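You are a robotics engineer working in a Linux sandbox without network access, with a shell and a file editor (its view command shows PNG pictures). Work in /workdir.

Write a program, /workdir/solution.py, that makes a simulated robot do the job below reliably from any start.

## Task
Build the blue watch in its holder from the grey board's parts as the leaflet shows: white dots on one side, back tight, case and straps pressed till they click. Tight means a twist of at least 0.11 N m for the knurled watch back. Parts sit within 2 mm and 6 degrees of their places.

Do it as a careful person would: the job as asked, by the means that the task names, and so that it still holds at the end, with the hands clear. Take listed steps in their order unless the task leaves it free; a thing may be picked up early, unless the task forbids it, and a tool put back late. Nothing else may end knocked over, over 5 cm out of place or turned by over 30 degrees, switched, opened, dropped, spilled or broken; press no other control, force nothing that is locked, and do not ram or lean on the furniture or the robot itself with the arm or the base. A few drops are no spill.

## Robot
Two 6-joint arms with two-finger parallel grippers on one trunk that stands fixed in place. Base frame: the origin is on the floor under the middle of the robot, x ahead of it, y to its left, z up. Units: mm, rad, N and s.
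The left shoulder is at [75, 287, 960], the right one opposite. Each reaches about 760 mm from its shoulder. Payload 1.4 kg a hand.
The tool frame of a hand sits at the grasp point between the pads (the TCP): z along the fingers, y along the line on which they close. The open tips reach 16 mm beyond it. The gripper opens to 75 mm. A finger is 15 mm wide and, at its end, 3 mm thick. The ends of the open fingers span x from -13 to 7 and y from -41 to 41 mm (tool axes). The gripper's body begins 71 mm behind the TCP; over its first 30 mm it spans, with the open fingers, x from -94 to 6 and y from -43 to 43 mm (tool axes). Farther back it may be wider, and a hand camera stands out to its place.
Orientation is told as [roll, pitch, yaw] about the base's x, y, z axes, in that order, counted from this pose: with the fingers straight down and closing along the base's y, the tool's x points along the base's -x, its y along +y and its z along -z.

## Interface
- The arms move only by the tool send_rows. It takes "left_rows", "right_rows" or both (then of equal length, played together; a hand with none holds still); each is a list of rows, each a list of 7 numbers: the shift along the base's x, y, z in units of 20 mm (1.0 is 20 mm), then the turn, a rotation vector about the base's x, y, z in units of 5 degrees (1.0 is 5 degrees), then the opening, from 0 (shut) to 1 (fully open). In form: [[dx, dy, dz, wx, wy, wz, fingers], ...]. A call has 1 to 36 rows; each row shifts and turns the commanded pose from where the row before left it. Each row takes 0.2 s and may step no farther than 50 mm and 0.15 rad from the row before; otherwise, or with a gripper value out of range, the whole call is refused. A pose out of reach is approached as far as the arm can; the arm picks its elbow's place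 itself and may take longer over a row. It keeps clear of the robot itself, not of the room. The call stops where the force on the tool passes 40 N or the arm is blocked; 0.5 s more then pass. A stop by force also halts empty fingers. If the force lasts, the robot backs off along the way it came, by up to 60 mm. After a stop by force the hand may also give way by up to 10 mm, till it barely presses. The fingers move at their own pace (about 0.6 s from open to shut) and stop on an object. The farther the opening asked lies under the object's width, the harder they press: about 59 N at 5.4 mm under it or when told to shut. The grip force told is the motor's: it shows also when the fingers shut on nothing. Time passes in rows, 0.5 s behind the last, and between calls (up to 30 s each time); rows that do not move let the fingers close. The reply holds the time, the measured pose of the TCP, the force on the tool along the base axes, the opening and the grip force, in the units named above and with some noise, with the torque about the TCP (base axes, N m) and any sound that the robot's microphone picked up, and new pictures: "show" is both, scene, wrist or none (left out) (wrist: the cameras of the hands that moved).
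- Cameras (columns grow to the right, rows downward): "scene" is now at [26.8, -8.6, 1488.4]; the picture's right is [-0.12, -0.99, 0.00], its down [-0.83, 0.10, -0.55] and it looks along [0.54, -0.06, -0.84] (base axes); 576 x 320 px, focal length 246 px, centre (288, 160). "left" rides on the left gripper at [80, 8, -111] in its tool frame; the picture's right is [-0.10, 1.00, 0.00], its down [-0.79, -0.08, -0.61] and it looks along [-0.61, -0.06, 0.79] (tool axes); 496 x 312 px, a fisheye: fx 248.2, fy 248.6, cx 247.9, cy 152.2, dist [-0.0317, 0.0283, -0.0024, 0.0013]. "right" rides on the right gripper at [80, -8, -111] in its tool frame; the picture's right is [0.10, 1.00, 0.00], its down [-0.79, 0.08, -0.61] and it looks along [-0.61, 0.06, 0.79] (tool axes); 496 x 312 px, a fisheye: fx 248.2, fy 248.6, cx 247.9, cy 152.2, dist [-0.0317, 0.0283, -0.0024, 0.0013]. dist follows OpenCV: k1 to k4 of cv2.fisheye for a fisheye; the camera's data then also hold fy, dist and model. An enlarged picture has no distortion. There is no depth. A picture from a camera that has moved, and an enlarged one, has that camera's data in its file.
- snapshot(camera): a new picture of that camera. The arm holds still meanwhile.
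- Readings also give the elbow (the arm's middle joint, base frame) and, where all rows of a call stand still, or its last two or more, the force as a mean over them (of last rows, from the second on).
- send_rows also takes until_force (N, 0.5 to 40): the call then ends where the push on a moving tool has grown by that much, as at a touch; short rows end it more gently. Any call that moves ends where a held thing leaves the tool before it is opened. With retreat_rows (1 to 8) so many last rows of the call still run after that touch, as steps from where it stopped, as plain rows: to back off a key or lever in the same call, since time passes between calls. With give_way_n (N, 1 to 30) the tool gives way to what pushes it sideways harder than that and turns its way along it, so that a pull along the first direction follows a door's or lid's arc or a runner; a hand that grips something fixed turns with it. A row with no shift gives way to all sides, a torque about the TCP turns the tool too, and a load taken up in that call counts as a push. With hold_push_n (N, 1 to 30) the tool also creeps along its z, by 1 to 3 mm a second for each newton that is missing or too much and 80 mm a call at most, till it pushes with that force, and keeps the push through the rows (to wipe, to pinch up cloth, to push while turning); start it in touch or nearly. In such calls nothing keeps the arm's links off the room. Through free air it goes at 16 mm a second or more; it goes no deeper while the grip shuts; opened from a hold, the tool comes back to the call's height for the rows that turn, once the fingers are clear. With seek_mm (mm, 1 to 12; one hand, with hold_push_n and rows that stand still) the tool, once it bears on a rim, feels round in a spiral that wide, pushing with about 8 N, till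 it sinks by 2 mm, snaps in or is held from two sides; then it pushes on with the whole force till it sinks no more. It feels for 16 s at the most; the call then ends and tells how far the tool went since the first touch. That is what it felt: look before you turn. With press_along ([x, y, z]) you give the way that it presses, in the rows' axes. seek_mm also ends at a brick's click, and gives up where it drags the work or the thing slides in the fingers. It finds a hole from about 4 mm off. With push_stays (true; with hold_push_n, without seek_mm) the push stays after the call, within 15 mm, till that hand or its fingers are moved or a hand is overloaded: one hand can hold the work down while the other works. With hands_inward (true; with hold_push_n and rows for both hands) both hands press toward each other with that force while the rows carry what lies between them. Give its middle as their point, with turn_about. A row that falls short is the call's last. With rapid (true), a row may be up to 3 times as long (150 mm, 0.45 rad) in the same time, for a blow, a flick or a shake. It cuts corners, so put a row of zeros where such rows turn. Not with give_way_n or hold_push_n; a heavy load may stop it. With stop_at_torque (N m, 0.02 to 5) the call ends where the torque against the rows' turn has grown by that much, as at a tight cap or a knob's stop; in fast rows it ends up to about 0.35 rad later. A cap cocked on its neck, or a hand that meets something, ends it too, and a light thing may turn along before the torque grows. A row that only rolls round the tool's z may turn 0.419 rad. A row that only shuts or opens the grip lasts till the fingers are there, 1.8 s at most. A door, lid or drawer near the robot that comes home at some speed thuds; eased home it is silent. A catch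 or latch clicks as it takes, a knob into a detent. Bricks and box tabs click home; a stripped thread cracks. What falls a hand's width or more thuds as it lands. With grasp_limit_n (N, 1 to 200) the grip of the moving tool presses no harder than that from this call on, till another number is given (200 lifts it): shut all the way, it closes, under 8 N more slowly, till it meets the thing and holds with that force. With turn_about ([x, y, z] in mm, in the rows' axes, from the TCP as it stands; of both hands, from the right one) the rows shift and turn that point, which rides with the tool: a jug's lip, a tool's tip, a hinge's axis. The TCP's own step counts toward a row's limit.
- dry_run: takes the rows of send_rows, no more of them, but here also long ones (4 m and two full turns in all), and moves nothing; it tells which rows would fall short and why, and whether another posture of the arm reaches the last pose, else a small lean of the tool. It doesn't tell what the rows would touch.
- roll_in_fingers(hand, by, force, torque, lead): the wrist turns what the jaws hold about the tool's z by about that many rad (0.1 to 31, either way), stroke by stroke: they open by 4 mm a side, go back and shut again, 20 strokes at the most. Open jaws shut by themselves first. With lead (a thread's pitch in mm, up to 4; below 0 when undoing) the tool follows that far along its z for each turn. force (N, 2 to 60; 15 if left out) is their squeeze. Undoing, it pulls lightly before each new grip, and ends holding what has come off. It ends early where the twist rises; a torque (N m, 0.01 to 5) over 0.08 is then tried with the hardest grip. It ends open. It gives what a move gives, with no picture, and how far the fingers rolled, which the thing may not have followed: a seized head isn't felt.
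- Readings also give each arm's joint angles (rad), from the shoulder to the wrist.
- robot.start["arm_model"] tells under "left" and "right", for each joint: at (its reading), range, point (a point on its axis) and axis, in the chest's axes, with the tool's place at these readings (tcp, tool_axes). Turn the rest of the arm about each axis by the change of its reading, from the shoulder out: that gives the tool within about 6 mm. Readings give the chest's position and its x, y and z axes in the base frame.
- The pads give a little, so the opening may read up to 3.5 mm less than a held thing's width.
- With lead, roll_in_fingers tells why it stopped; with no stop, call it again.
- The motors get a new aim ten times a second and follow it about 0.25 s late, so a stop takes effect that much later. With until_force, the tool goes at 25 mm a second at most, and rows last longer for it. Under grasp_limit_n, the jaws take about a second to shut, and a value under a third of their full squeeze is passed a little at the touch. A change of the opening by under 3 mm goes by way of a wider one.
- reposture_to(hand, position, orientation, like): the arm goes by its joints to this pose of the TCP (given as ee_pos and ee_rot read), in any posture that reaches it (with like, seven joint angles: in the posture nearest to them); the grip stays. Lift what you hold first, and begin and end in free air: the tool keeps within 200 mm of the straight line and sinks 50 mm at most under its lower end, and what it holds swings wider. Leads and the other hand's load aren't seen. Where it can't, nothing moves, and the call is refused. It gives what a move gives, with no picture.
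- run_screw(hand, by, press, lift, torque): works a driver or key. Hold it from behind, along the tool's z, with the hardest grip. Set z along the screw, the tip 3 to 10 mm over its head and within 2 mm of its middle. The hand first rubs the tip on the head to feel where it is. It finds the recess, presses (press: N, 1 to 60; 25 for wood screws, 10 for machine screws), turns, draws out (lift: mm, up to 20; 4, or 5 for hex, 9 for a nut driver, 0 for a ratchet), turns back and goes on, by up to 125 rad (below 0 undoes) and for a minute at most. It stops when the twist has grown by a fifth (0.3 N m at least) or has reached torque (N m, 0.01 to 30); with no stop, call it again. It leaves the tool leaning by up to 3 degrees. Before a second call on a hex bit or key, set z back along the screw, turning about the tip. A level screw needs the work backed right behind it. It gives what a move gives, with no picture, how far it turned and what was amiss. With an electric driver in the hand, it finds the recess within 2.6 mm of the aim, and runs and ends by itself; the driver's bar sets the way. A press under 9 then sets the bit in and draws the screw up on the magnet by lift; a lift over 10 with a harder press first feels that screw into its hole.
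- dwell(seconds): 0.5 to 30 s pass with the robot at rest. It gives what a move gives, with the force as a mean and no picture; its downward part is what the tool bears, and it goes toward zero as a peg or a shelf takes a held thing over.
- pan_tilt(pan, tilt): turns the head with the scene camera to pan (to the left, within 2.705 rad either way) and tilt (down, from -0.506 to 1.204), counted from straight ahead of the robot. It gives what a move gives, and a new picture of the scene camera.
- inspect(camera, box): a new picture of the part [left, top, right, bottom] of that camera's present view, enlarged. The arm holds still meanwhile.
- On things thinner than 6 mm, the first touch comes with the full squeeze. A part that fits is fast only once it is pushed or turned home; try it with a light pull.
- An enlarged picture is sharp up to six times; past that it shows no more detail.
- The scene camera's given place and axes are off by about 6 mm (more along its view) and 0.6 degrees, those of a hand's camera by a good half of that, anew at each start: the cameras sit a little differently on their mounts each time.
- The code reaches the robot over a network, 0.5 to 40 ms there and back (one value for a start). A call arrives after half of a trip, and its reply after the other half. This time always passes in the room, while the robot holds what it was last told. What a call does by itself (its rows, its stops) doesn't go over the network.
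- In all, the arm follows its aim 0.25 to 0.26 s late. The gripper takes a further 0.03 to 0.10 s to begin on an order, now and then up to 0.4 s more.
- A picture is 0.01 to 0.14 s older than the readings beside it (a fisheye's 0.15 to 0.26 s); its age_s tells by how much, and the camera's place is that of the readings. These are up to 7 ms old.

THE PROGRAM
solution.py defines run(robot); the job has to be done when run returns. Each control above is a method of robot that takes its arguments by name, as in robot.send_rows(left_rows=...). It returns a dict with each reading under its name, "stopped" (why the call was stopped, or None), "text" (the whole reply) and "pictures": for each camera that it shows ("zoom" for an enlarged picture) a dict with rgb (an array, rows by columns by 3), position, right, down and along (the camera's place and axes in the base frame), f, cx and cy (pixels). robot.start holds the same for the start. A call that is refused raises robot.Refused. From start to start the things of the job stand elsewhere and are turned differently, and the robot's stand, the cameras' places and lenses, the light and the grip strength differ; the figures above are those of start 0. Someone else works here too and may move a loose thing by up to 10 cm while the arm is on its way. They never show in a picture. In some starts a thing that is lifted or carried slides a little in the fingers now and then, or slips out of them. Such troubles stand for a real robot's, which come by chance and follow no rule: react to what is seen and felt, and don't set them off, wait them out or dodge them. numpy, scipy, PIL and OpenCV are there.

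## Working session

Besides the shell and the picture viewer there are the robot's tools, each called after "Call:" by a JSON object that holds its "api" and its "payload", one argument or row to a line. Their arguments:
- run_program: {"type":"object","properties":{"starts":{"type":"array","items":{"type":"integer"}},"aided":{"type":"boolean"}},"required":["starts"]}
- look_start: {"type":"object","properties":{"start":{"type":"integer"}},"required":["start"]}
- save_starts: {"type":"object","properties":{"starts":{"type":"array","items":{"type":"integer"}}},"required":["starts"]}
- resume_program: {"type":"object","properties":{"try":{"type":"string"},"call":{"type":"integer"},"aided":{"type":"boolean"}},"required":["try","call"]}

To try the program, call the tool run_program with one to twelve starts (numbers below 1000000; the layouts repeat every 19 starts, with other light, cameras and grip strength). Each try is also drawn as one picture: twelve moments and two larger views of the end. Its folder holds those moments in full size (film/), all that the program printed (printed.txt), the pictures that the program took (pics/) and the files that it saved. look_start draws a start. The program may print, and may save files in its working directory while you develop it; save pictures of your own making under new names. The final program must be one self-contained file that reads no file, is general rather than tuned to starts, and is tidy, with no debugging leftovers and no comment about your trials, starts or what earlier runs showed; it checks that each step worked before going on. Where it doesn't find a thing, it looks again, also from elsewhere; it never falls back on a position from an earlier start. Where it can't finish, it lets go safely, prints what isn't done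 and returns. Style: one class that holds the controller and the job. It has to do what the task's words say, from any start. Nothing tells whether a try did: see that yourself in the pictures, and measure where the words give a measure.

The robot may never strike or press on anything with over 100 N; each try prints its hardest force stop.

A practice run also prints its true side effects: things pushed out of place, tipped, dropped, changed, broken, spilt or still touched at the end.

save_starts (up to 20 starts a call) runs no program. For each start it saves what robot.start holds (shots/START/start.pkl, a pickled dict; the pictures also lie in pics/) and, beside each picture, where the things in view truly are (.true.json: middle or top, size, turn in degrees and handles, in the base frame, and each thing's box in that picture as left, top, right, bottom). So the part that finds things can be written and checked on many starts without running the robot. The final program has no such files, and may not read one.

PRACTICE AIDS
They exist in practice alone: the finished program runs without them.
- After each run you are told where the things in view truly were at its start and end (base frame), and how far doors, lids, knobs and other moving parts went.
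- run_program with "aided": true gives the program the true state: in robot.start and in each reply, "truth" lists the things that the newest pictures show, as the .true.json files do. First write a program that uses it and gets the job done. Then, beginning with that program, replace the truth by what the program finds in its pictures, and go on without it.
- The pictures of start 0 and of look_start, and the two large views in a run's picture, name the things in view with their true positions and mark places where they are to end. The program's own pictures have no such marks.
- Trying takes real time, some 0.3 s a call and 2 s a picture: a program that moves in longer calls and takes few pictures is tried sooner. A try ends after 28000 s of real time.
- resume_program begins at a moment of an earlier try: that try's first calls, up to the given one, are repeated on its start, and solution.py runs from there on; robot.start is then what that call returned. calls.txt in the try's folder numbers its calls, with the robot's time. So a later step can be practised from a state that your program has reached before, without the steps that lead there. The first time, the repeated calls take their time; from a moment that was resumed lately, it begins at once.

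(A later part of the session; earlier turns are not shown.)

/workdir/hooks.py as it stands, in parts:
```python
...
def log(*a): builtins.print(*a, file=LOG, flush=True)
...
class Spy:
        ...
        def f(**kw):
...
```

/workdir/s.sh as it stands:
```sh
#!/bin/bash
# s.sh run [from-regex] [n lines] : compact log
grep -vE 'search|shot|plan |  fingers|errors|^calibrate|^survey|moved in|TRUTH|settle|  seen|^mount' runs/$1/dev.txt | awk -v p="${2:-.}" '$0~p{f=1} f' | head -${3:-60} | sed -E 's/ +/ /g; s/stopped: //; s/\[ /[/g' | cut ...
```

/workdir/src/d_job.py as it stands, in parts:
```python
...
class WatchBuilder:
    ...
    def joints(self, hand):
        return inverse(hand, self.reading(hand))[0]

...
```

```bash
cd /workdir
./s.sh 037_start12 . 200 | grep -E 'RESULT|PRINT|roll_in|snap|nudge' | head -32; echo; ./s.sh 037_start4 . 200 | grep -E 'RESULT|PRINT|roll_in|snap|nudge' | head -40; echo; ./s.sh 037_start0 . 200 | grep -E 'RESULT|PRINT|roll_in|snap|nudge|take' | head -32
```

```text
 RESULT True [0.4 -0.2 0.8 0.2 -0.1 -0. ] true (130, [461.0, 10.0, 798.0], 179.0, 0)
 RESULT True [0. -0. 1.2 0. -0.3 0. ] true (237, [460.0, 10.0, 804.0], -89.0, 0)
 call 268 send_rows t=424.9 None {'heard': 'snap'} [-2.8, 1.8, 3.1]
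 RESULT True [-0.6 -0.1 0.5 0. -0.1 -1.3] true (390, [460.0, 10.0, 802.0], -91.0, 0)
 RESULT True [0.1 0.5 0.3 0.5 -0.3 0. ] true (466, [460.0, 10.0, 804.0], 123.0, 0)
 RESULT True [0. 0.1 1.2 0. -0.3 0. ] true (591, [459.0, 8.0, 811.0], 74.0, 0)
 call 673 roll_in_fingers t=1021.1 the jaws are shut, and hold nothing {'fingers rolled': '0.0', 'strokes': '0'} [-0.4, 0.6, 0.8]
 call 725 roll_in_fingers t=1079.0 the jaws are shut, and hold nothing {'fingers rolled': '0.0', 'strokes': '0'} [1.6, -1.3, -0.1]
 call 777 roll_in_fingers t=1136.7 the jaws are shut, and hold nothing {'fingers rolled': '0.0', 'strokes': '0'} [1.4, -1.0, 0.9]
 call 829 roll_in_fingers t=1194.3 the jaws are shut, and hold nothing {'fingers rolled': '0.0', 'strokes': '0'} [-1.9, 1.4, -0.5]
 call 881 roll_in_fingers t=1252.1 the jaws are shut, and hold nothing {'fingers rolled': '0.0', 'strokes': '0'} [1.8, -1.5, -0.3]
 call 933 roll_in_fingers t=1310.4 the jaws are shut, and hold nothing {'fingers rolled': '0.0', 'strokes': '0'} [-1.0, 1.4, -0.7]
 call 985 roll_in_fingers t=1368.7 the jaws are shut, and hold nothing {'fingers rolled': '0.0', 'strokes': '0'} [-0.6, 0.6, -0.7]
 call 1037 roll_in_fingers t=1426.4 the jaws are shut, and hold nothing {'fingers rolled': '0.0', 'strokes': '0'} [0.0, 0.7, 0.2]
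 call 1089 roll_in_fingers t=1483.3 the jaws are shut, and hold nothing {'fingers rolled': '0.0', 'strokes': '0'} [-0.6, 1.0, -0.1]
 call 1141 roll_in_fingers t=1541.4 the jaws are shut, and hold nothing {'fingers rolled': '0.0', 'strokes': '0'} [0.9, 0.0, 0.4]
 call 1193 roll_in_fingers t=1599.5 the jaws are shut, and hold nothing {'fingers rolled': '0.0', 'strokes': '0'} [0.7, -0.6, 0.7]
 call 1245 roll_in_fingers t=1656.7 the jaws are shut, and hold nothing {'fingers rolled': '0.0', 'strokes': '0'} [0.2, 0.1, 1.5]
PRINT Looking again, since the back does not get tight.
PRINT Looking again, since the back is not to be seen in the holder.
PRINT Looking again, since the back is not where it was.
PRINT Looking again, since the back is not where it was.
PRINT Looking again, since the right hand missed the back.
PRINT Looking again, since the right hand missed the back.
PRINT Looking again, since the back is not where it was.
PRINT Looking again, since the back is not where it was.
PRINT Looking again, since the right hand missed the back.
PRINT Looking again, since the right hand missed the back.
PRINT Not done: back, buckle strap, holed strap.

 RESULT True [-0.2 -0. 0.7 0.1 0.1 -0. ] true (74, [410.0, 210.0, 798.0], -133.0, 0)
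 RESULT True [0. 0. 1.2 0.1 -0.2 0. ] true (166, [410.0, 210.0, 804.0], -90.0, 0)
 call 185 send_rows t=297.1 None {'heard': 'snap'} [0.2, 0.6, 3.1]
 RESULT False [-1. 1.8 1.6 -1.5 -0.6 -1.9] true (284, [411.0, 210.0, 802.0], -91.0, 0)
nudge display @call 284 t=453.5 real 451
 RESULT True [-0.2 0.2 0.4 0.5 -0.3 0.1] true (321, [410.0, 210.0, 802.0], -90.0, 0)
 RESULT True [-0.1 -0.1 0.1 -0. 0.1 0. ] true (377, [410.0, 210.0, 804.0], -104.0, 0)
 RESULT True [0. -0. 1.1 -0.2 -0.3 -0. ] true (474, [410.0, 210.0, 811.0], 77.0, 0)
 call 493 roll_in_fingers t=778.5 None {'fingers rolled': '3.002', 'strokes': '3'} [0.9, 0.5, 0.2]
 call 498 roll_in_fingers t=809.0 None {'fingers rolled': '3.002', 'strokes': '3'} [0.6, 0.1, 0.5]
 call 508 roll_in_fingers t=844.2 None {'fingers rolled': '3.002', 'strokes': '3'} [1.1, 0.0, 0.1]
 call 526 roll_in_fingers t=887.7 None {'fingers rolled': '3.002', 'strokes': '3'} [0.5, -0.1, -0.4]
 call 539 roll_in_fingers t=926.5 None {'fingers rolled': '3.002', 'strokes': '3'} [-0.4, 0.5, -0.3]
 call 562 roll_in_fingers t=1003.1 None {'fingers rolled': '3.002', 'strokes': '4'} [1.0, -0.5, 0.8]
 call 571 roll_in_fingers t=1029.7 the grip shut on nothing {'heard': 'pop', 'fingers rolled': '0.0', 'strokes': '0'} [0.6, 0.4, 0.5]
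 call 582 roll_in_fingers t=1069.2 None {'fingers rolled': '3.002', 'strokes': '3'} [0.3, -1.2, 0.2]
 call 583 send_rows t=1070.3 None {'heard': 'snap'} [1.8, 0.2, -0.1]
 call 593 roll_in_fingers t=1094.8 it has come off its thread and is still held {'heard': 'pop', 'fingers rolled': '2.443', 'strokes': '2'} [1.0, -1.1, 1.3]
 call 601 roll_in_fingers t=1119.3 the grip shut on nothing {'fingers rolled': '0.0', 'strokes': '0'} [-0.9, -0.1, -1.5]
 call 610 roll_in_fingers t=1155.8 None {'fingers rolled': '3.002', 'strokes': '3'} [-0.7, -0.5, 0.5]
 call 630 roll_in_fingers t=1200.9 None {'fingers rolled': '3.002', 'strokes': '3'} [0.0, 0.0, 0.7]
PRINT Looking again, since the back does not get tight.
 RESULT False [3.8 -0.8 2.5 -0.5 -9.4 -0. ] true (663, [413.0, 210.0, 813.0], -91.0, 9)
 RESULT False [-1.7 0.1 3.8 -1.1 -3.3 0. ] true (703, [408.0, 210.0, 814.0], -121.0, 5)
 RESULT False [1. -1.8 2.3 -0.9 -1.2 -0. ] true (841, [409.0, 209.0, 814.0], -124.0, 0)
 RESULT False [-2.1 0.3 3.7 -2.5 -2.6 0.2] true (889, [408.0, 210.0, 814.0], -123.0, 3)
 RESULT False [1.8 -1.1 2. 0.9 2.1 -0. ] true (940, [411.0, 210.0, 814.0], -123.0, 4)
 RESULT False [0.1 -0.5 3.1 3.5 3.2 0.2] true (991, [412.0, 210.0, 814.0], -122.0, 5)
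PRINT Looking again, since the back does not go home.
 RESULT False [-0.9 -0.6 4.6 -0.2 0.1 -0. ] true (1049, [412.0, 209.0, 814.0], -123.0, 0)
 RESULT False [0.9 -0.6 3.4 -0.3 -0.8 0. ] true (1157, [413.0, 210.0, 814.0], -124.0, 0)
 RESULT False [-0.1 -1.2 3.5 1.3 2.8 -0.1] true (1197, [412.0, 209.0, 814.0], -125.0, 4)
 RESULT False [0.7 0. 2.9 1.2 2.3 -0. ] true (1243, [413.0, 210.0, 814.0], -125.0, 3)
 RESULT False [-1.5 -0.5 4.5 -0. 0.2 -0. ] true (1380, [413.0, 209.0, 814.0], -120.0, 0)
 RESULT False [-4.8 0.1 3.5 -2.4 -5. -0.2] true (1433, [408.0, 211.0, 813.0], -111.0, 6)
PRINT Looking again, since the back does not go home.
PRINT Looking again, since the left hand missed the back.
PRINT Looking again, since the left hand missed the back.
 RESULT False [0.1 -1.6 3.4 1.4 2.9 0. ] true (1683, [412.0, 209.0, 814.0], -110.0, 4)
 RESULT True [1.7 -0.4 1.9 0.3 0.6 -0. ] true (1736, [413.0, 210.0, 814.0], -108.0, 2)

take right bezel @call 20 t=54.9 real 67
take left bezel @call 62 t=130.1 real 132
 RESULT True [-0.7 0.3 0.6 0.1 0.4 -0. ] true (110, [459.0, 160.0, 798.0], 13.0, 0)
take right case @call 115 t=206.5 real 208
take left case @call 155 t=277.7 real 274
 RESULT True [0. 0. 1. 0.2 -0. 0. ] true (197, [460.0, 160.0, 804.0], -90.0, 0)
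 call 213 send_rows t=359.4 None {'heard': 'snap'} [-0.7, 1.0, 2.2]
take right display @call 219 t=373.8 real 364
take left display @call 255 t=441.4 real 432
 RESULT True [-0. -0.1 0.4 0.3 -0.6 -1. ] true (330, [460.0, 159.0, 802.0], -91.0, 0)
take right ring @call 334 t=546.4 real 549
take left ring @call 367 t=605.8 real 603
 RESULT True [-0.3 -0. 0.2 0.2 0.2 -0. ] true (403, [459.0, 159.0, 804.0], -60.0, 0)
take right back @call 408 t=674.7 real 673
take left back @call 441 t=741.0 real 740
 RESULT False [-1. 3. 1. -0.2 -0.2 0. ] true (585, [460.0, 161.0, 811.0], 153.0, 0)
take left back @call 585 t=893.2 real 1008
PRINT Looking again, since the back does not come to rest over its seat.
take left back @call 799 t=1150.2 real 1398
 call 919 send_rows t=1280.1 None {'heard': 'snap'} [-2.6, 7.7, -0.4]
 call 927 send_rows t=1287.6 None {'heard': 'snap'} [-3.1, 7.4, -0.1]
 call 929 send_rows t=1289.5 None {'heard': 'snap'} [-2.2, 5.1, 0.6]
 call 932 send_rows t=1292.3 None {'heard': 'snap'} [-4.3, 6.8, -0.6]
 call 934 send_rows t=1294.1 None {'heard': 'snap'} [-3.8, 6.3, -0.1]
 call 936 send_rows t=1296.0 None {'heard': 'snap'} [-3.4, 6.1, -0.5]
 call 943 send_rows t=1302.7 None {'heard': 'snap'} [-5.4, 5.9, 0.1]
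PRINT Looking again, since the back does not come to rest over its seat.
take left back @call 997 t=1406.2 real 1785
 call 1077 send_rows t=1498.9 None {'heard': 'snap'} [-0.4, 1.2, -0.8]
 RESULT False [-2.9 6.4 1.1 0. -0.2 -0. ] true (1121, [464.0, 154.0, 811.0], -156.0, 0)
take left back @call 1121 t=1549.4 real 2029
PRINT Looking again, since the back does not come to rest over its seat.
```

```bash
cd /workdir && cat > j.sh <<'E'
#!/bin/bash
# j.sh run a b
awk -v a=$2 -v b=$3 '$1>=a&&$1<=b{printf "%s %s cmd %4.0f %4.0f %4.0f %4.0f %4.0f %4.0f got %4.0f %4.0f %4.0f %4.0f %4.0f %4.0f F %s %s %s pos %s %s %s\n",$1,$2,$3,$4,$5,$6,$7,$8,$9,$10,$11,$12,$13,$14,$15,$16,$17,$18,$19,$20}' runs/$1/joints.txt | sed -E 's/ +/ /g'
E
cat > f.sh <<'E'
#!/bin/bash
# f.sh run from-regex n : full log
awk -v p="$2" '$0~p{f=1} f' runs/$1/dev.txt | grep -vE "${4:-xxxx}" | head -${3:-40} | sed -E 's/ +/ /g; s/stopped: //; s/\[ /[/g' | cut -c1-190
E
chmod +x f.sh; ./f.sh 037_start12 'drop_in back' 70 'search (back|holder)' | tail -32;  ./j.sh 037_start12 591 630
```

```text
 call 985 roll_in_fingers t=1368.7 the jaws are shut, and hold nothing {'fingers rolled': '0.0', 'strokes': '0'} [-0.6, 0.6, -0.7]
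 seen case [0.95 -0.96 0. ] rpy[0. 0. -0.3]
 settle False in 25: miss [9.2 -8.78 3.59 -0.02 -0.2 0.04] F 0.5
 call 1037 roll_in_fingers t=1426.4 the jaws are shut, and hold nothing {'fingers rolled': '0.0', 'strokes': '0'} [0.0, 0.7, 0.2]
 seen case [1.07 -0.95 -0.01] rpy[0. 0. -0.2]
 settle False in 25: miss [9. -7.97 1.01 0.08 0.2 -0.1 ] F -0.4
 call 1089 roll_in_fingers t=1483.3 the jaws are shut, and hold nothing {'fingers rolled': '0.0', 'strokes': '0'} [-0.6, 1.0, -0.1]
 seen case [0.94 -0.95 0. ] rpy[-0. -0. -0.3]
 settle False in 25: miss [10.51 -6.81 -0.79 0.17 0.28 0.12] F 0.2
 call 1141 roll_in_fingers t=1541.4 the jaws are shut, and hold nothing {'fingers rolled': '0.0', 'strokes': '0'} [0.9, 0.0, 0.4]
 seen case [1.01 -0.99 0. ] rpy[-0. -0. -0.3]
 settle False in 25: miss [10.13 -8.04 -0.65 0. 0.24 -0.02] F -1.3
 call 1193 roll_in_fingers t=1599.5 the jaws are shut, and hold nothing {'fingers rolled': '0.0', 'strokes': '0'} [0.7, -0.6, 0.7]
 seen case [1.23 -0.95 0. ] rpy[-0. -0. 0.1]
 settle False in 25: miss [9.27 -7.04 0.19 0.28 0.29 -0.04] F 0.2
 call 1245 roll_in_fingers t=1656.7 the jaws are shut, and hold nothing {'fingers rolled': '0.0', 'strokes': '0'} [0.2, 0.1, 1.5]
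PRINT Looking again, since the back does not get tight.
survey @call 1245 t=1656.7 real 1616
 call 1249 send_rows t=1661.4 None {'left hand out of reach, approached as fa': 'row 1 (row 1: joint 4 at its end (1 is at the shoulder); short by 4.0 mm and 0.017 rad)'} [0.0, -0.8, -0.7]
 [73] search board n=60 r=(200, 400) score 2.04 [501.23 -265.17 779.54] rpy[0.7 0.6 2. ] moved [-18.77 -265.17 -0.46] 2.8s
 [75] search board n=1 r=6 score 1.89 [501.16 -266.06 779.43] rpy[0.1 0.3 2. ] moved [-0.07 -0.89 -0.11] 0.2s
 [75] search board n=1 r=6 score 1.44 [501.45 -263.1 779.45] rpy[-0. -0.2 -178. ] moved [0.22 2.07 -0.09] 0.1s
 [73] search leaflet n=13 r=(100, 200) score 1.68 [565.02 152.44 780.52] rpy[0.1 -55.7 -8.8] moved [19.3 50.22 -0.98] 0.8s
calibrate left @call 1254 t=1669.4 real 1643
 fingers [-0.1 0.02 0.03] 0.83
 errors [-5.86 -2.51 3.06 1.45 -2.41 -5.78] mount [78.18 6.29 -107.08]
calibrate right @call 1260 t=1699.2 real 1665
 fingers [0.13 -0.07 -0.48] 0.88
 [77] search board n=25 r=40 score 2.14 [518.86 -266.98 790.34] rpy[1.2 -5.1 -1.2] moved [17.71 -0.92 10.91] 2.3s
 errors [-7.7 2.51 -5.53 0.11 5.23 3.34] mount [78.29 -8.68 -107.64]
 [78] search buckle strap n=1 r=8 score 1.73 [490.59 -305.11 793.42] rpy[0. 0. 1.4] moved [-0. 1.36 -0.01] 0.3s
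 [78] search holed strap n=1 r=8 score 2.11 [439.25 -247.15 793.37] rpy[0.1 0. 1.7] moved [0.77 1.14 -0.06] 0.1s
592 l cmd -0 -36 18 18 -0 0 got -0 -2 2 19 -2 -1 F 1.0 -0.2 -1.3 pos 448.7 17.3 847.5
593 l cmd -1 -32 13 0 2 2 got -0 -24 7 9 0 0 F -1.0 1.6 -0.8 pos 447.7 17.5 857.8
594 l cmd -23 2 14 19 84 28 got -25 -10 17 18 77 21 F 0.7 0.3 -0.4 pos 443.0 23.0 861.1
595 l cmd 0 10 0 0 5 6 got -0 0 -3 1 5 7 F -0.1 0.9 -0.6 pos 443.3 23.4 861.8
596 l cmd 0 9 0 0 2 0 got -0 0 10 -10 2 5 F 0.6 -1.4 -0.3 pos 443.3 22.5 859.4
597 l cmd 2 52 -7 -40 2 -2 got -0 59 -42 -14 0 0 F -0.4 1.1 -0.2 pos 448.5 19.3 841.4
598 l cmd 2 -8 36 -23 -11 -2 got -0 -12 63 -47 2 0 F 1.3 -2.1 2.5 pos 447.2 20.6 831.3
599 l cmd 2 8 -29 23 -2 -2 got 4 3 -31 35 -5 -2 F -1.6 1.5 0.1 pos 446.3 21.6 837.4
600 l cmd -7 2 4 -8 8 -2 got -5 2 2 -6 3 0 F -0.9 1.6 -0.2 pos 445.9 19.5 836.5
601 l cmd 3 2 6 -6 3 -2 got 1 0 -2 -3 0 -2 F -1.3 1.9 0.5 pos 447.0 20.4 836.2
602 l cmd 3 8 -9 4 -10 7 got 2 9 0 -2 -3 2 F 0.9 0.5 0.1 pos 446.7 20.1 832.9
603 l cmd 2 -8 5 -2 7 -5 got -0 0 -5 2 3 0 F -1.9 1.4 0.5 pos 447.2 20.5 833.3
604 l cmd 2 -4 -5 3 3 -2 got -0 -6 19 -14 4 -2 F 0.9 -0.8 1.2 pos 448.3 21.4 831.9
605 l cmd -8 13 -7 8 -6 7 got -3 6 -12 9 1 4 F 1.5 -1.2 2.1 pos 446.6 19.8 831.7
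606 l cmd 3 -9 -2 2 -2 -4 got 1 1 -14 17 -1 -2 F -1.7 1.4 0.3 pos 446.2 21.7 834.6
607 l cmd 3 9 -2 -4 -2 -2 got 2 0 1 -10 0 0 F 0.4 -0.9 0.6 pos 448.1 20.4 833.8
608 l cmd 2 -12 10 2 -2 -2 got -0 0 -1 7 0 0 F -0.2 0.8 -0.2 pos 447.1 21.9 834.4
609 l cmd -8 11 -6 -6 -2 -2 got -3 6 -4 -4 -7 -2 F -1.8 1.5 0.1 pos 446.5 18.4 832.9
610 l cmd 4 -7 12 -2 6 -2 got 1 -2 7 -7 3 -5 F 0.2 0.1 -0.3 pos 447.5 19.4 831.6
611 l cmd 2 -2 -7 4 3 6 got -0 -5 16 -10 5 0 F 0.0 0.6 -0.3 pos 448.6 20.6 830.9
612 l cmd 2 -4 8 4 -6 2 got 2 0 -4 5 -5 2 F 0.7 0.0 -0.4 pos 448.1 21.2 831.7
613 l cmd -6 -2 -6 3 -4 2 got -3 -2 2 0 0 0 F 0.7 0.2 0.2 pos 446.8 20.0 831.7
614 l cmd 4 14 -7 7 -2 2 got 3 -2 -2 16 -2 3 F -1.2 0.9 0.4 pos 444.8 22.6 833.7
615 l cmd -5 2 -2 -5 10 -8 got -3 9 -17 7 4 -1 F -0.5 0.2 0.5 pos 444.8 20.6 833.5
616 l cmd 3 -11 10 -12 -6 -2 got 1 0 7 -11 -4 0 F -0.5 0.1 1.6 pos 446.1 21.1 832.0
617 l cmd 4 -3 2 -2 6 8 got 2 0 -12 5 4 1 F 3.0 -1.4 0.2 pos 447.8 21.2 835.1
618 l cmd -7 -2 8 -4 -6 -7 got -2 -4 19 -12 -2 -5 F 2.2 -1.9 1.1 pos 446.8 20.5 831.9
619 l cmd 6 -2 -6 6 8 4 got 4 2 -7 9 2 0 F -2.7 2.1 -0.3 pos 447.5 22.2 832.9
620 l cmd -5 -7 11 -8 -8 2 got -4 -2 -4 0 -2 0 F 0.6 -1.3 0.0 pos 447.2 20.2 834.4
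621 l cmd 5 -2 8 -4 8 2 got 2 -1 11 -9 2 2 F 1.7 -2.1 2.5 pos 447.4 21.8 832.1
622 l cmd -6 20 -8 -10 -8 2 got -3 -4 12 -8 0 3 F -0.2 0.8 2.9 pos 446.5 20.0 831.4
623 l cmd 4 5 -2 -2 -2 -7 got 3 0 -2 -2 -2 -1 F 2.3 -1.2 2.4 pos 447.3 20.7 831.6
624 l cmd 3 13 -15 4 10 8 got -0 -7 18 -14 4 3 F 0.9 -0.8 4.0 pos 448.4 21.1 830.8
625 l cmd -7 13 -20 8 -6 -7 got -3 4 -11 7 0 0 F -2.6 1.9 2.1 pos 447.6 19.9 831.1
626 l cmd 5 12 -17 6 -2 -2 got 1 8 -14 9 0 0 F -3.1 2.0 1.8 pos 448.1 20.1 831.0
627 l cmd 2 2 8 -5 -2 -2 got 2 23 -45 29 -2 0 F -1.3 1.4 1.7 pos 448.6 20.5 831.2
628 l cmd -6 -14 40 -28 -2 -2 got -3 -17 38 -26 2 -2 F -2.4 2.9 3.6 pos 447.8 19.3 830.1
629 l cmd 4 -2 7 -5 -2 -2 got 1 0 -1 -2 0 0 F -1.8 0.7 3.9 pos 448.4 20.0 830.0
630 l cmd 2 10 -4 6 -2 -2 got 2 -2 5 -5 0 -3 F 0.6 -0.7 6.9 pos 449.6 20.2 829.5
```

```bash
cd /workdir && ./f.sh 037_start4 'drop_in back' 75 'search holder'
```

```text
drop_in back @call 440 t=687.5 real 678
 [55] search back n=1 r=2.5 score 1.67 [411.74 208.25 823.16] rpy[0.9 1. -0.2] moved [-0.04 0.1 0.71] 0.0s
 seen [-1.96 -1.82 16.34 0.9 1.04 -0.25] case [0.15 0.18 0.04] rpy[0. 0. 0.1]
 settle True in 2: miss [-0.32 -0.04 -0.44 -0.45 0.14 -0.01] F 0.4
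 [56] search back n=1 r=2.5 score 1.59 [414.09 210.57 812.51] rpy[0.6 -0.1 -0.1] moved [0.01 0.17 0.21] 0.1s
 seen [0.44 0.43 5.7 0.64 -0.08 0.04] case [0.1 0.25 0.02] rpy[0. 0. -0.]
 settle True in 7: miss [0.05 -0.07 1.21 -0.45 -0.23 1.06] F -1.4
 [57] search back n=1 r=2.5 score 1.60 [413.71 210.49 810.27] rpy[0.2 -0. -1.1] moved [0.02 -0.19 -0.19] 0.1s
 seen [0.49 0.26 3.45 0.2 -0.02 -0.93] case [-0.34 0.34 0.03] rpy[-0. 0. -0.1]
 settle True in 3: miss [-0.24 0.15 0.75 -0.1 0.22 -0.96] F -0.2
 [58] search back n=1 r=2.5 score 1.60 [413.59 210.04 810.49] rpy[0.1 -0. 0.8] moved [0. -0.05 -0.09] 0.1s
 seen [0.16 0.05 3.67 0.1 -0.03 1. ] case [-0.12 0.1 0.04] rpy[0. 0. -0.1]
 release [413.59 210.04 810.49] rpy[0.1 -0. 0.8] F -0.2
 moved in release [-0.4 0.1 0.1 0. 0.1 0.2]
examine back 5 @call 462 t=712.1 real 714
 seen case [-0.05 0.15 -0.05] rpy[0. -0. -0.1]
 seen case [-0.14 0.11 -0.01] rpy[0. 0. -0.1]
 [59, 60] search back n=2 r=1.5 score 1.64 [413.43 209.98 807.91] rpy[-0.1 -0.3 -0.2] moved [0.02 -0.01 0.04] 0.3s
 [59, 60] search back n=27 r=8 score 1.64 [413.44 209.96 807.91] rpy[-0.2 -0.3 -0.2] moved [0.03 -0.02 -3.86] 2.7s
 RESULT True [0. -0. 1.1 -0.2 -0.3 -0. ] true (474, [410.0, 210.0, 811.0], 77.0, 0)
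screw @call 474 t=728.5 real 732
 seen case [-0.15 0.05 -0.04] rpy[0. 0. -0.1]
 settle True in 10: miss [-0.2 0.29 0.43 -0.3 -0. -0.04] F 0.3
 call 493 roll_in_fingers t=778.5 None {'fingers rolled': '3.002', 'strokes': '3'} [0.9, 0.5, 0.2]
 seen case [0.15 0.53 -0.02] rpy[0. 0. -0.3]
 settle True in 1: miss [-0.37 0.16 -0.64 0.06 0. -0.28] F -1.3
 call 498 roll_in_fingers t=809.0 None {'fingers rolled': '3.002', 'strokes': '3'} [0.6, 0.1, 0.5]
 seen case [-0.04 -0.4 0.01] rpy[0. 0. 0.9]
 settle True in 6: miss [-0.35 -0.48 -0.36 0.39 0.32 -0.32] F 1.0
 call 508 roll_in_fingers t=844.2 None {'fingers rolled': '3.002', 'strokes': '3'} [1.1, 0.0, 0.1]
 seen case [-0.03 0.63 -0.05] rpy[0. 0. -0.3]
 settle True in 14: miss [-0.1 0.24 0.78 0.01 -0.22 -0.04] F -0.6
 call 526 roll_in_fingers t=887.7 None {'fingers rolled': '3.002', 'strokes': '3'} [0.5, -0.1, -0.4]
 seen case [-0. 0.46 -0. ] rpy[0. 0. -0.6]
 settle True in 8: miss [-0.47 0.16 0.43 0.27 0.13 0.18] F 0.0
 call 539 roll_in_fingers t=926.5 None {'fingers rolled': '3.002', 'strokes': '3'} [-0.4, 0.5, -0.3]
 seen case [-0.24 0.41 0.01] rpy[-0. -0. -1.]
 settle True in 19: miss [-0.29 0.38 -0.71 0.2 -0.06 0.27] F 0.9
 call 562 roll_in_fingers t=1003.1 None {'fingers rolled': '3.002', 'strokes': '4'} [1.0, -0.5, 0.8]
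 seen case [0.09 0.45 0. ] rpy[0. 0. -1.]
 settle True in 6: miss [-0.1 -0.06 -0.44 -0.49 -0.11 0.06] F 1.0
 call 571 roll_in_fingers t=1029.7 the grip shut on nothing {'heard': 'pop', 'fingers rolled': '0.0', 'strokes': '0'} [0.6, 0.4, 0.5]
 seen case [0.04 0.38 -0. ] rpy[0. 0. -0.9]
 settle True in 7: miss [0.11 0.35 0.1 -0.07 -0.06 -0.02] F 0.8
 call 582 roll_in_fingers t=1069.2 None {'fingers rolled': '3.002', 'strokes': '3'} [0.3, -1.2, 0.2]
 call 583 send_rows t=1070.3 None {'heard': 'snap'} [1.8, 0.2, -0.1]
 seen case [0.16 0.59 -0.02] rpy[0. 0. -0.6]
 settle True in 6: miss [-0.4 0.44 0.19 0.52 -0.02 -0.15] F 0.1
 call 593 roll_in_fingers t=1094.8 it has come off its thread and is still held {'heard': 'pop', 'fingers rolled': '2.443', 'strokes': '2'} [1.0, -1.1, 1.3]
 seen case [0.22 0.45 -0. ] rpy[0. 0. -0.1]
 settle True in 3: miss [-0.37 -0.4 0.29 0.3 0.49 -0.02] F 0.6
 call 601 roll_in_fingers t=1119.3 the grip shut on nothing {'fingers rolled': '0.0', 'strokes': '0'} [-0.9, -0.1, -1.5]
 seen case [0.42 0.44 -0.03] rpy[0. 0. 0.3]
 settle True in 5: miss [-0.15 0.53 -0.7 0.51 -0.09 0.08] F 0.7
 call 610 roll_in_fingers t=1155.8 None {'fingers rolled': '3.002', 'strokes': '3'} [-0.7, -0.5, 0.5]
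 seen case [0.1 0.42 0. ] rpy[0. -0. -0.1]
 settle True in 14: miss [0.46 -0.18 0.05 0.28 -0.29 0.08] F -0.1
 call 630 roll_in_fingers t=1200.9 None {'fingers rolled': '3.002', 'strokes': '3'} [0.0, 0.0, 0.7]
PRINT Looking again, since the back does not get tight.
survey @call 630 t=1200.9 real 1231
 [73] search board n=60 r=(200, 400) score 1.96 [456.09 -136.35 779.89] rpy[0.2 0.1 9.3] moved [-63.91 -136.35 -0.11] 3.2s
 [75] search board n=1 r=6 score 1.97 [456.09 -136.22 779.76] rpy[0.2 0.1 9.3] moved [-0. 0.13 -0.13] 0.1s
 [75] search board n=1 r=6 score 1.55 [456.08 -136.22 779.77] rpy[-0.2 -0. -170.7] moved [-0.01 0.13 -0.12] 0.0s
 [73] search leaflet n=13 r=(100, 200) score 1.88 [519.16 319.47 781.81] rpy[-0.5 -55.3 9.1] moved [15.62 19.64 -0.24] 0.4s
calibrate left @call 638 t=1211.8 real 1255
 fingers [0.25 0.01 -0.39] 0.87
 errors [1.93 -2.81 6.16 -0.68 -4.56 -0.73] mount [80.86 8.4 -108.04]
calibrate right @call 644 t=1236.2 real 1275
 fingers [0.44 -0.05 -0.75] 0.89
 [77] search board n=25 r=40 score 2.14 [453.35 -137.79 776.45] rpy[-1. 1. 10.3] moved [-2.74 -1.57 -3.31] 0.9s
 errors [0.98 -1.15 2.41 0.39 -1.23 -1.13] mount [78.47 -9.86 -114.04]
 [78] search buckle strap n=1 r=8 score 1.76 [450.9 -177.71 793.72] rpy[0.1 0. 9.1] moved [0.2 -0.07 -0.04] 0.1s
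 [78] search holed strap n=1 r=8 score 2.15 [391.66 -126.83 793.77] rpy[-0. 0. 9.3] moved [-0.02 -0.34 0.01] 0.1s
mount back @call 650 t=1251.7 real 1291
examine back 5 @call 650 t=1251.7 real 1291
```

```bash
cd /workdir && ls && wc -l src/*.py hooks.py x0.py && cat hooks.py x0.py mk.sh s.sh f.sh
```

```text
__pycache__
bun.py
cal_fing.py
cal_fing2.py
cal_h2.py
cal_h3.py
cal_holder.py
cal_p2.py
cal_p3.py
cal_parts.py
d.sh
dev.py
devv.py
e1.py
e10.py
e11.py
e12.py
e13.py
e2.py
e3.py
e4.py
e5.py
e6.py
e7.py
e8.py
e9.py
ed.py
eng.py
explib.py
f.sh
hooks.py
j.sh
kin.py
mk.sh
models.py
mont.py
pics
runs
s.sh
shots
solution.py
src
start0
t1.py
t13.py
t2.py
t3.py
t4.py
t5.py
t6.py
t7.py
t8.py
t9.py
t_col.py
t_col2.py
t_scene.py
tmp
v.py
vz.py
x0.py
x1.py
x2.py
x3.py
x4.py
x5.py
x6.py
x7.py
x8.py
xl.py
ylib.py
  124 src/a_geometry.py
  165 src/b_shapes.py
  217 src/c_vision.py
  711 src/d_job.py
   82 hooks.py
    1 x0.py
 1300 total


# ============ dev hooks
import pickle, os, time, sys, traceback, builtins
np.set_printoptions(suppress=True, linewidth=200, precision=2)
LOG = open('dev.txt', 'w'); NPIC = [0]; TRUTH = {}; DEEP = False; T0 = time.time()
def log(*a): builtins.print(*a, file=LOG, flush=True)
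def print(*a): builtins.print(*a); log('PRINT', *a)
def fmt(M): return f'{M[:3, 3].round(2)} rpy{Rotation.from_matrix(M[:3, :3]).as_euler("xyz", degrees=True).round(1)}'
def draw(view, thing, where, others, col=(0, 255, 0)):
    if not hasattr(view, 'im'): view.im = np.clip(255 * (view.image / 255.)**.8, 0, 255).astype('u1'); NPIC[0] += 1; view.n = NPIC[0]; view.rec = []
    e = thing.edges[unhidden(view, thing, where, thing.edges[:, :3], others)]
    uv = project(view, apply(inv(view.camera) @ where, e[:, :3]))
    for u in uv[in_picture(view, uv)]: cv2.circle(view.im, tuple(np.round(u * 16).astype(int)), 6, col, -1, cv2.LINE_AA, 4)
    os.makedirs('v', exist_ok=True); cv2.imwrite(f'v/{view.n:03}.jpg', view.im[:, :, ::-1], [1, 92])
NAMES = {id(v): k for k, v in SHAPES.items()}
_search = search
def search(views, thing, guesses, reach, doubt, others=(), tries=3):
    t = time.time(); where, score = _search(views, thing, guesses, reach, doubt, others, tries); t = time.time() - t
    for view in views:
        draw(view, thing, where, others, (0, 255, 0) if NAMES.get(id(thing)) not in ('holder', 'board') else (255, 0, 255))
        view.rec.append(dict(name=NAMES.get(id(thing)), where=where, camera=view.camera.copy(), guesses=guesses, reach=reach, doubt=doubt, tries=tries, score=score, others=[(NAMES.get(id(o)), w) for o, w in others]))
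        pickle.dump(dict(image=view.image.astype('u1'), f=view.f, centre=view.centre, clear=view.clear, rec=view.rec), open(f'v/{view.n:03}.pkl', 'wb'))
    log(f'   {[v.n for v in views]} search {NAMES.get(id(thing))} n={len(guesses)} r={reach} score {score:.2f} {fmt(where)} moved {(where - guesses[len(guesses) // 2])[:3, 3].round(2)} {t:.1f}s')
    return where, score
_finger_shift = finger_shift
def finger_shift(*a): r = _finger_shift(*a); log('   fingers', r[0], round(r[1], 2)); return r
class Spy:
    def __init__(s, robot): s.r = robot; s.start = robot.start; s.Refused = robot.Refused; s.n = 0
    def __getattr__(s, k):
        def f(**kw):
            o = getattr(s.r, k)(**kw); s.n += 1
            for t in o.get('truth') or []:
                if isinstance(t, dict): TRUTH[t['name']] = (s.n, t.get('centre'), t.get('yaw'), t.get('tilt'))
            snd = {a: b for a, b in o.items() if not a.startswith(('left_', 'right_', 'chest', 'head pan', 'left joints', 'right joints')) and a not in ('stopped', 'text', 't', 'pictures', 'truth')}
            if k in ('inspect', 'snapshot') and 'heard' not in o: return o
            snd = {a[:40]: str(b)[:90] for a, b in snd.items()}
            if o.get('stopped') or snd or k not in ('send_rows', 'inspect', 'pan_tilt'): log(f'  call {s.n} {k} t={o.get("t")}', 'stopped:', str(o.get('stopped'))[:120], snd, o.get('left_wrist_force'))
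            return o
        return f
TN = {'holder': 'watch holder', 'board': 'watch kit board', 'bezel': 'orange bezel', 'case': 'blue watch case', 'display': 'round display board', 'ring': 'yellow retaining ring', 'back': 'knurled watch back', 'buckle strap': 'buckle strap', 'holed strap': 'holed strap'}
def traced(name):
    f = getattr(WatchBuilder, name)
    def g(self, *a, **k):
        n0 = self.robot.n
        if name not in ('settle', 'see_watch', 'let_go', 'plan'): log(f'{name}', *[x if isinstance(x, str) else round(x, 1) for x in a if isinstance(x, (str, int, float))], f'@call {n0} t={self.reply["t"]} real {time.time() - T0:.0f}')
        if name == 'let_go': t0 = self.tool(self.held.hand); hand = self.held.hand; log('  release', fmt(t0 @ self.held.pose), 'F', self.push(hand))
        r = f(self, *a, **k)
        if name == 'let_go': log('  moved in release', (difference(self.tool(hand), t0) * [1, 1, 1, 57, 57, 57]).round(1))
        if name == 'see_watch': log('  seen', rel(self, a[0]) if self.held else '', 'case', fmt(self.case_shift))
        if name == 'settle' and a[2] < 1.6 and self.robot.n > n0: at = pose(a[5] if len(a) > 5 else (0, 0, 16)); log(f'  settle {r} in {self.robot.n - n0}: miss {difference(a[1] @ at, self.tool(a[0]) @ at) * [1, 1, 1, 57, 57, 57]} F {self.push(a[0])}')
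        if name == 'take': log('  held', fmt(self.held.pose), 'w', self.reply[self.held.hand + '_width'], self.reply[self.held.hand + '_grasp_force'], 'tool', fmt(self.tool(self.held.hand) @ DOWN), 'true', TRUTH.get(TN[a[1]]))
        if name == 'calibrate': log('  errors', self.errors[a[0]] * [1, 1, 1, 57.3, 57.3, 57.3], 'mount', self.mounts[a[0]][:3, 3])
        if name in ('screw', 'withdraw', 'mount'): log('  TRUTH', {k: TRUTH.get(TN[k]) for k in ['holder'] + self.built})
        if name == 'plan': log('  plan', a[0], round(r[1], 1))
        if name == 'examine': log('  RESULT', r[1], (difference(r[0], self.seat(a[0])) * [1, 1, 1, 57, 57, 57]).round(1), 'true', TRUTH.get(TN[a[0]]))
        if name in ('press', 'nudge'):
            if DEEP: self.send('left', [np.zeros(6)] * 2); self.see_watch(a[0], 8)
            log('  clicked', self.clicked, 'F', self.reply['left_wrist_force'], 'tip', fmt(inv(self.seat(a[0])) @ self.tool('left') @ pose((.6, 0, 16)) @ DOWN))
        return r
    setattr(WatchBuilder, name, g)
for n in 'survey spot calibrate take put_down drop_in examine nudge see_watch settle let_go press screw withdraw plan mount'.split(): traced(n)
def rel(b, name):
    d = difference(b.tool('left') @ b.held.pose, b.seat(name)); return d * [1, 1, 1, 57.3, 57.3, 57.3]
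def shot(b, tag, cam='left', centre=None, radius=45):
    c = b.places['holder'][:3, 3] + (0, 0, 20) if centre is None else centre
    v = b.scene_view(c, 96) if cam == 'scene' else b.hand_view(cam, c, radius)
    NPIC[0] += 1; os.makedirs('v', exist_ok=True); v.n = NPIC[0]; v.im = np.clip(255 * (v.image / 255.)**.7, 0, 255).astype('u1'); v.rec = [dict(name='holder', where=b.places['holder'], camera=v.camera.copy())]
    cv2.imwrite(f'v/{v.n:03}.jpg', v.im[:, :, ::-1], [1, 92]); pickle.dump(dict(image=v.image.astype('u1'), f=v.f, centre=v.centre, clear=v.clear, rec=v.rec), open(f'v/{v.n:03}.pkl', 'wb')); log(f'   [{v.n}] shot {tag}')
    return v
def views(b, tag, far=False):
    c = b.places['holder'][:3, 3] + (0, 0, 22); b.openings['left'] = 75.
    for yaw, lean, back, up in ((-90, 0, 0, 40), (-90, -30, 25, 50), (-10, -20, 15, 45), (60, -20, 15, 45), (60, 10, 0, 40)):
        b.travel('left', pose(c - back * pose(yaw=yaw)[:3, 0] + (0, 0, up), yaw, lean) @ DOWN); b.send('left', [np.zeros(6)] * 2)
        v = shot(b, tag, radius=105 if far else 55); b.register('left', 'holder', v, 12, 2.5)
_follow = WatchBuilder.follow; JL = open('joints.txt', 'w')
def follow(self, hand, path, *a, **k):
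    q = self.joints(hand); r0 = np.delete(self.reply[hand + '_joint angles'], 2); _follow(self, hand, path, *a, **k); r1 = np.delete(self.reply[hand + '_joint angles'], 2)
    builtins.print(self.robot.n, hand[0], *(f'{x * 1000:.1f}' for x in np.r_[path[-1] - q, (r1 - r0) * ([-1, 1, 1, 1, 1, 1] if hand == 'left' else [1, 1, 1, 1, -1, -1])]), *self.reply[hand + '_wrist_force'], *self.reply[hand + '_ee_pos'], file=JL, flush=True)
WatchBuilder.follow = follow
def run(robot):
    WatchBuilder(Spy(robot)).build()

#!/bin/bash
# ./mk.sh x.py : dev build ; ./mk.sh : final build
cd /workdir
if [ -n "$1" ]; then cat src/[a-z]_*.py hooks.py "$1" > solution.py; else cat src/[a-z]_*.py > solution.py; fi
python3 -m py_compile solution.py
#!/bin/bash
# s.sh run [from-regex] [n lines] : compact log
grep -vE 'search|shot|plan |  fingers|errors|^calibrate|^survey|moved in|TRUTH|settle|  seen|^mount' runs/$1/dev.txt | awk -v p="${2:-.}" '$0~p{f=1} f' | head -${3:-60} | sed -E 's/ +/ /g; s/stopped: //; s/\[ /[/g' | cut -c1-${4:-190}
#!/bin/bash
# f.sh run from-regex n : full log
awk -v p="$2" '$0~p{f=1} f' runs/$1/dev.txt | grep -vE "${4:-xxxx}" | head -${3:-40} | sed -E 's/ +/ /g; s/stopped: //; s/\[ /[/g' | cut -c1-190
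```

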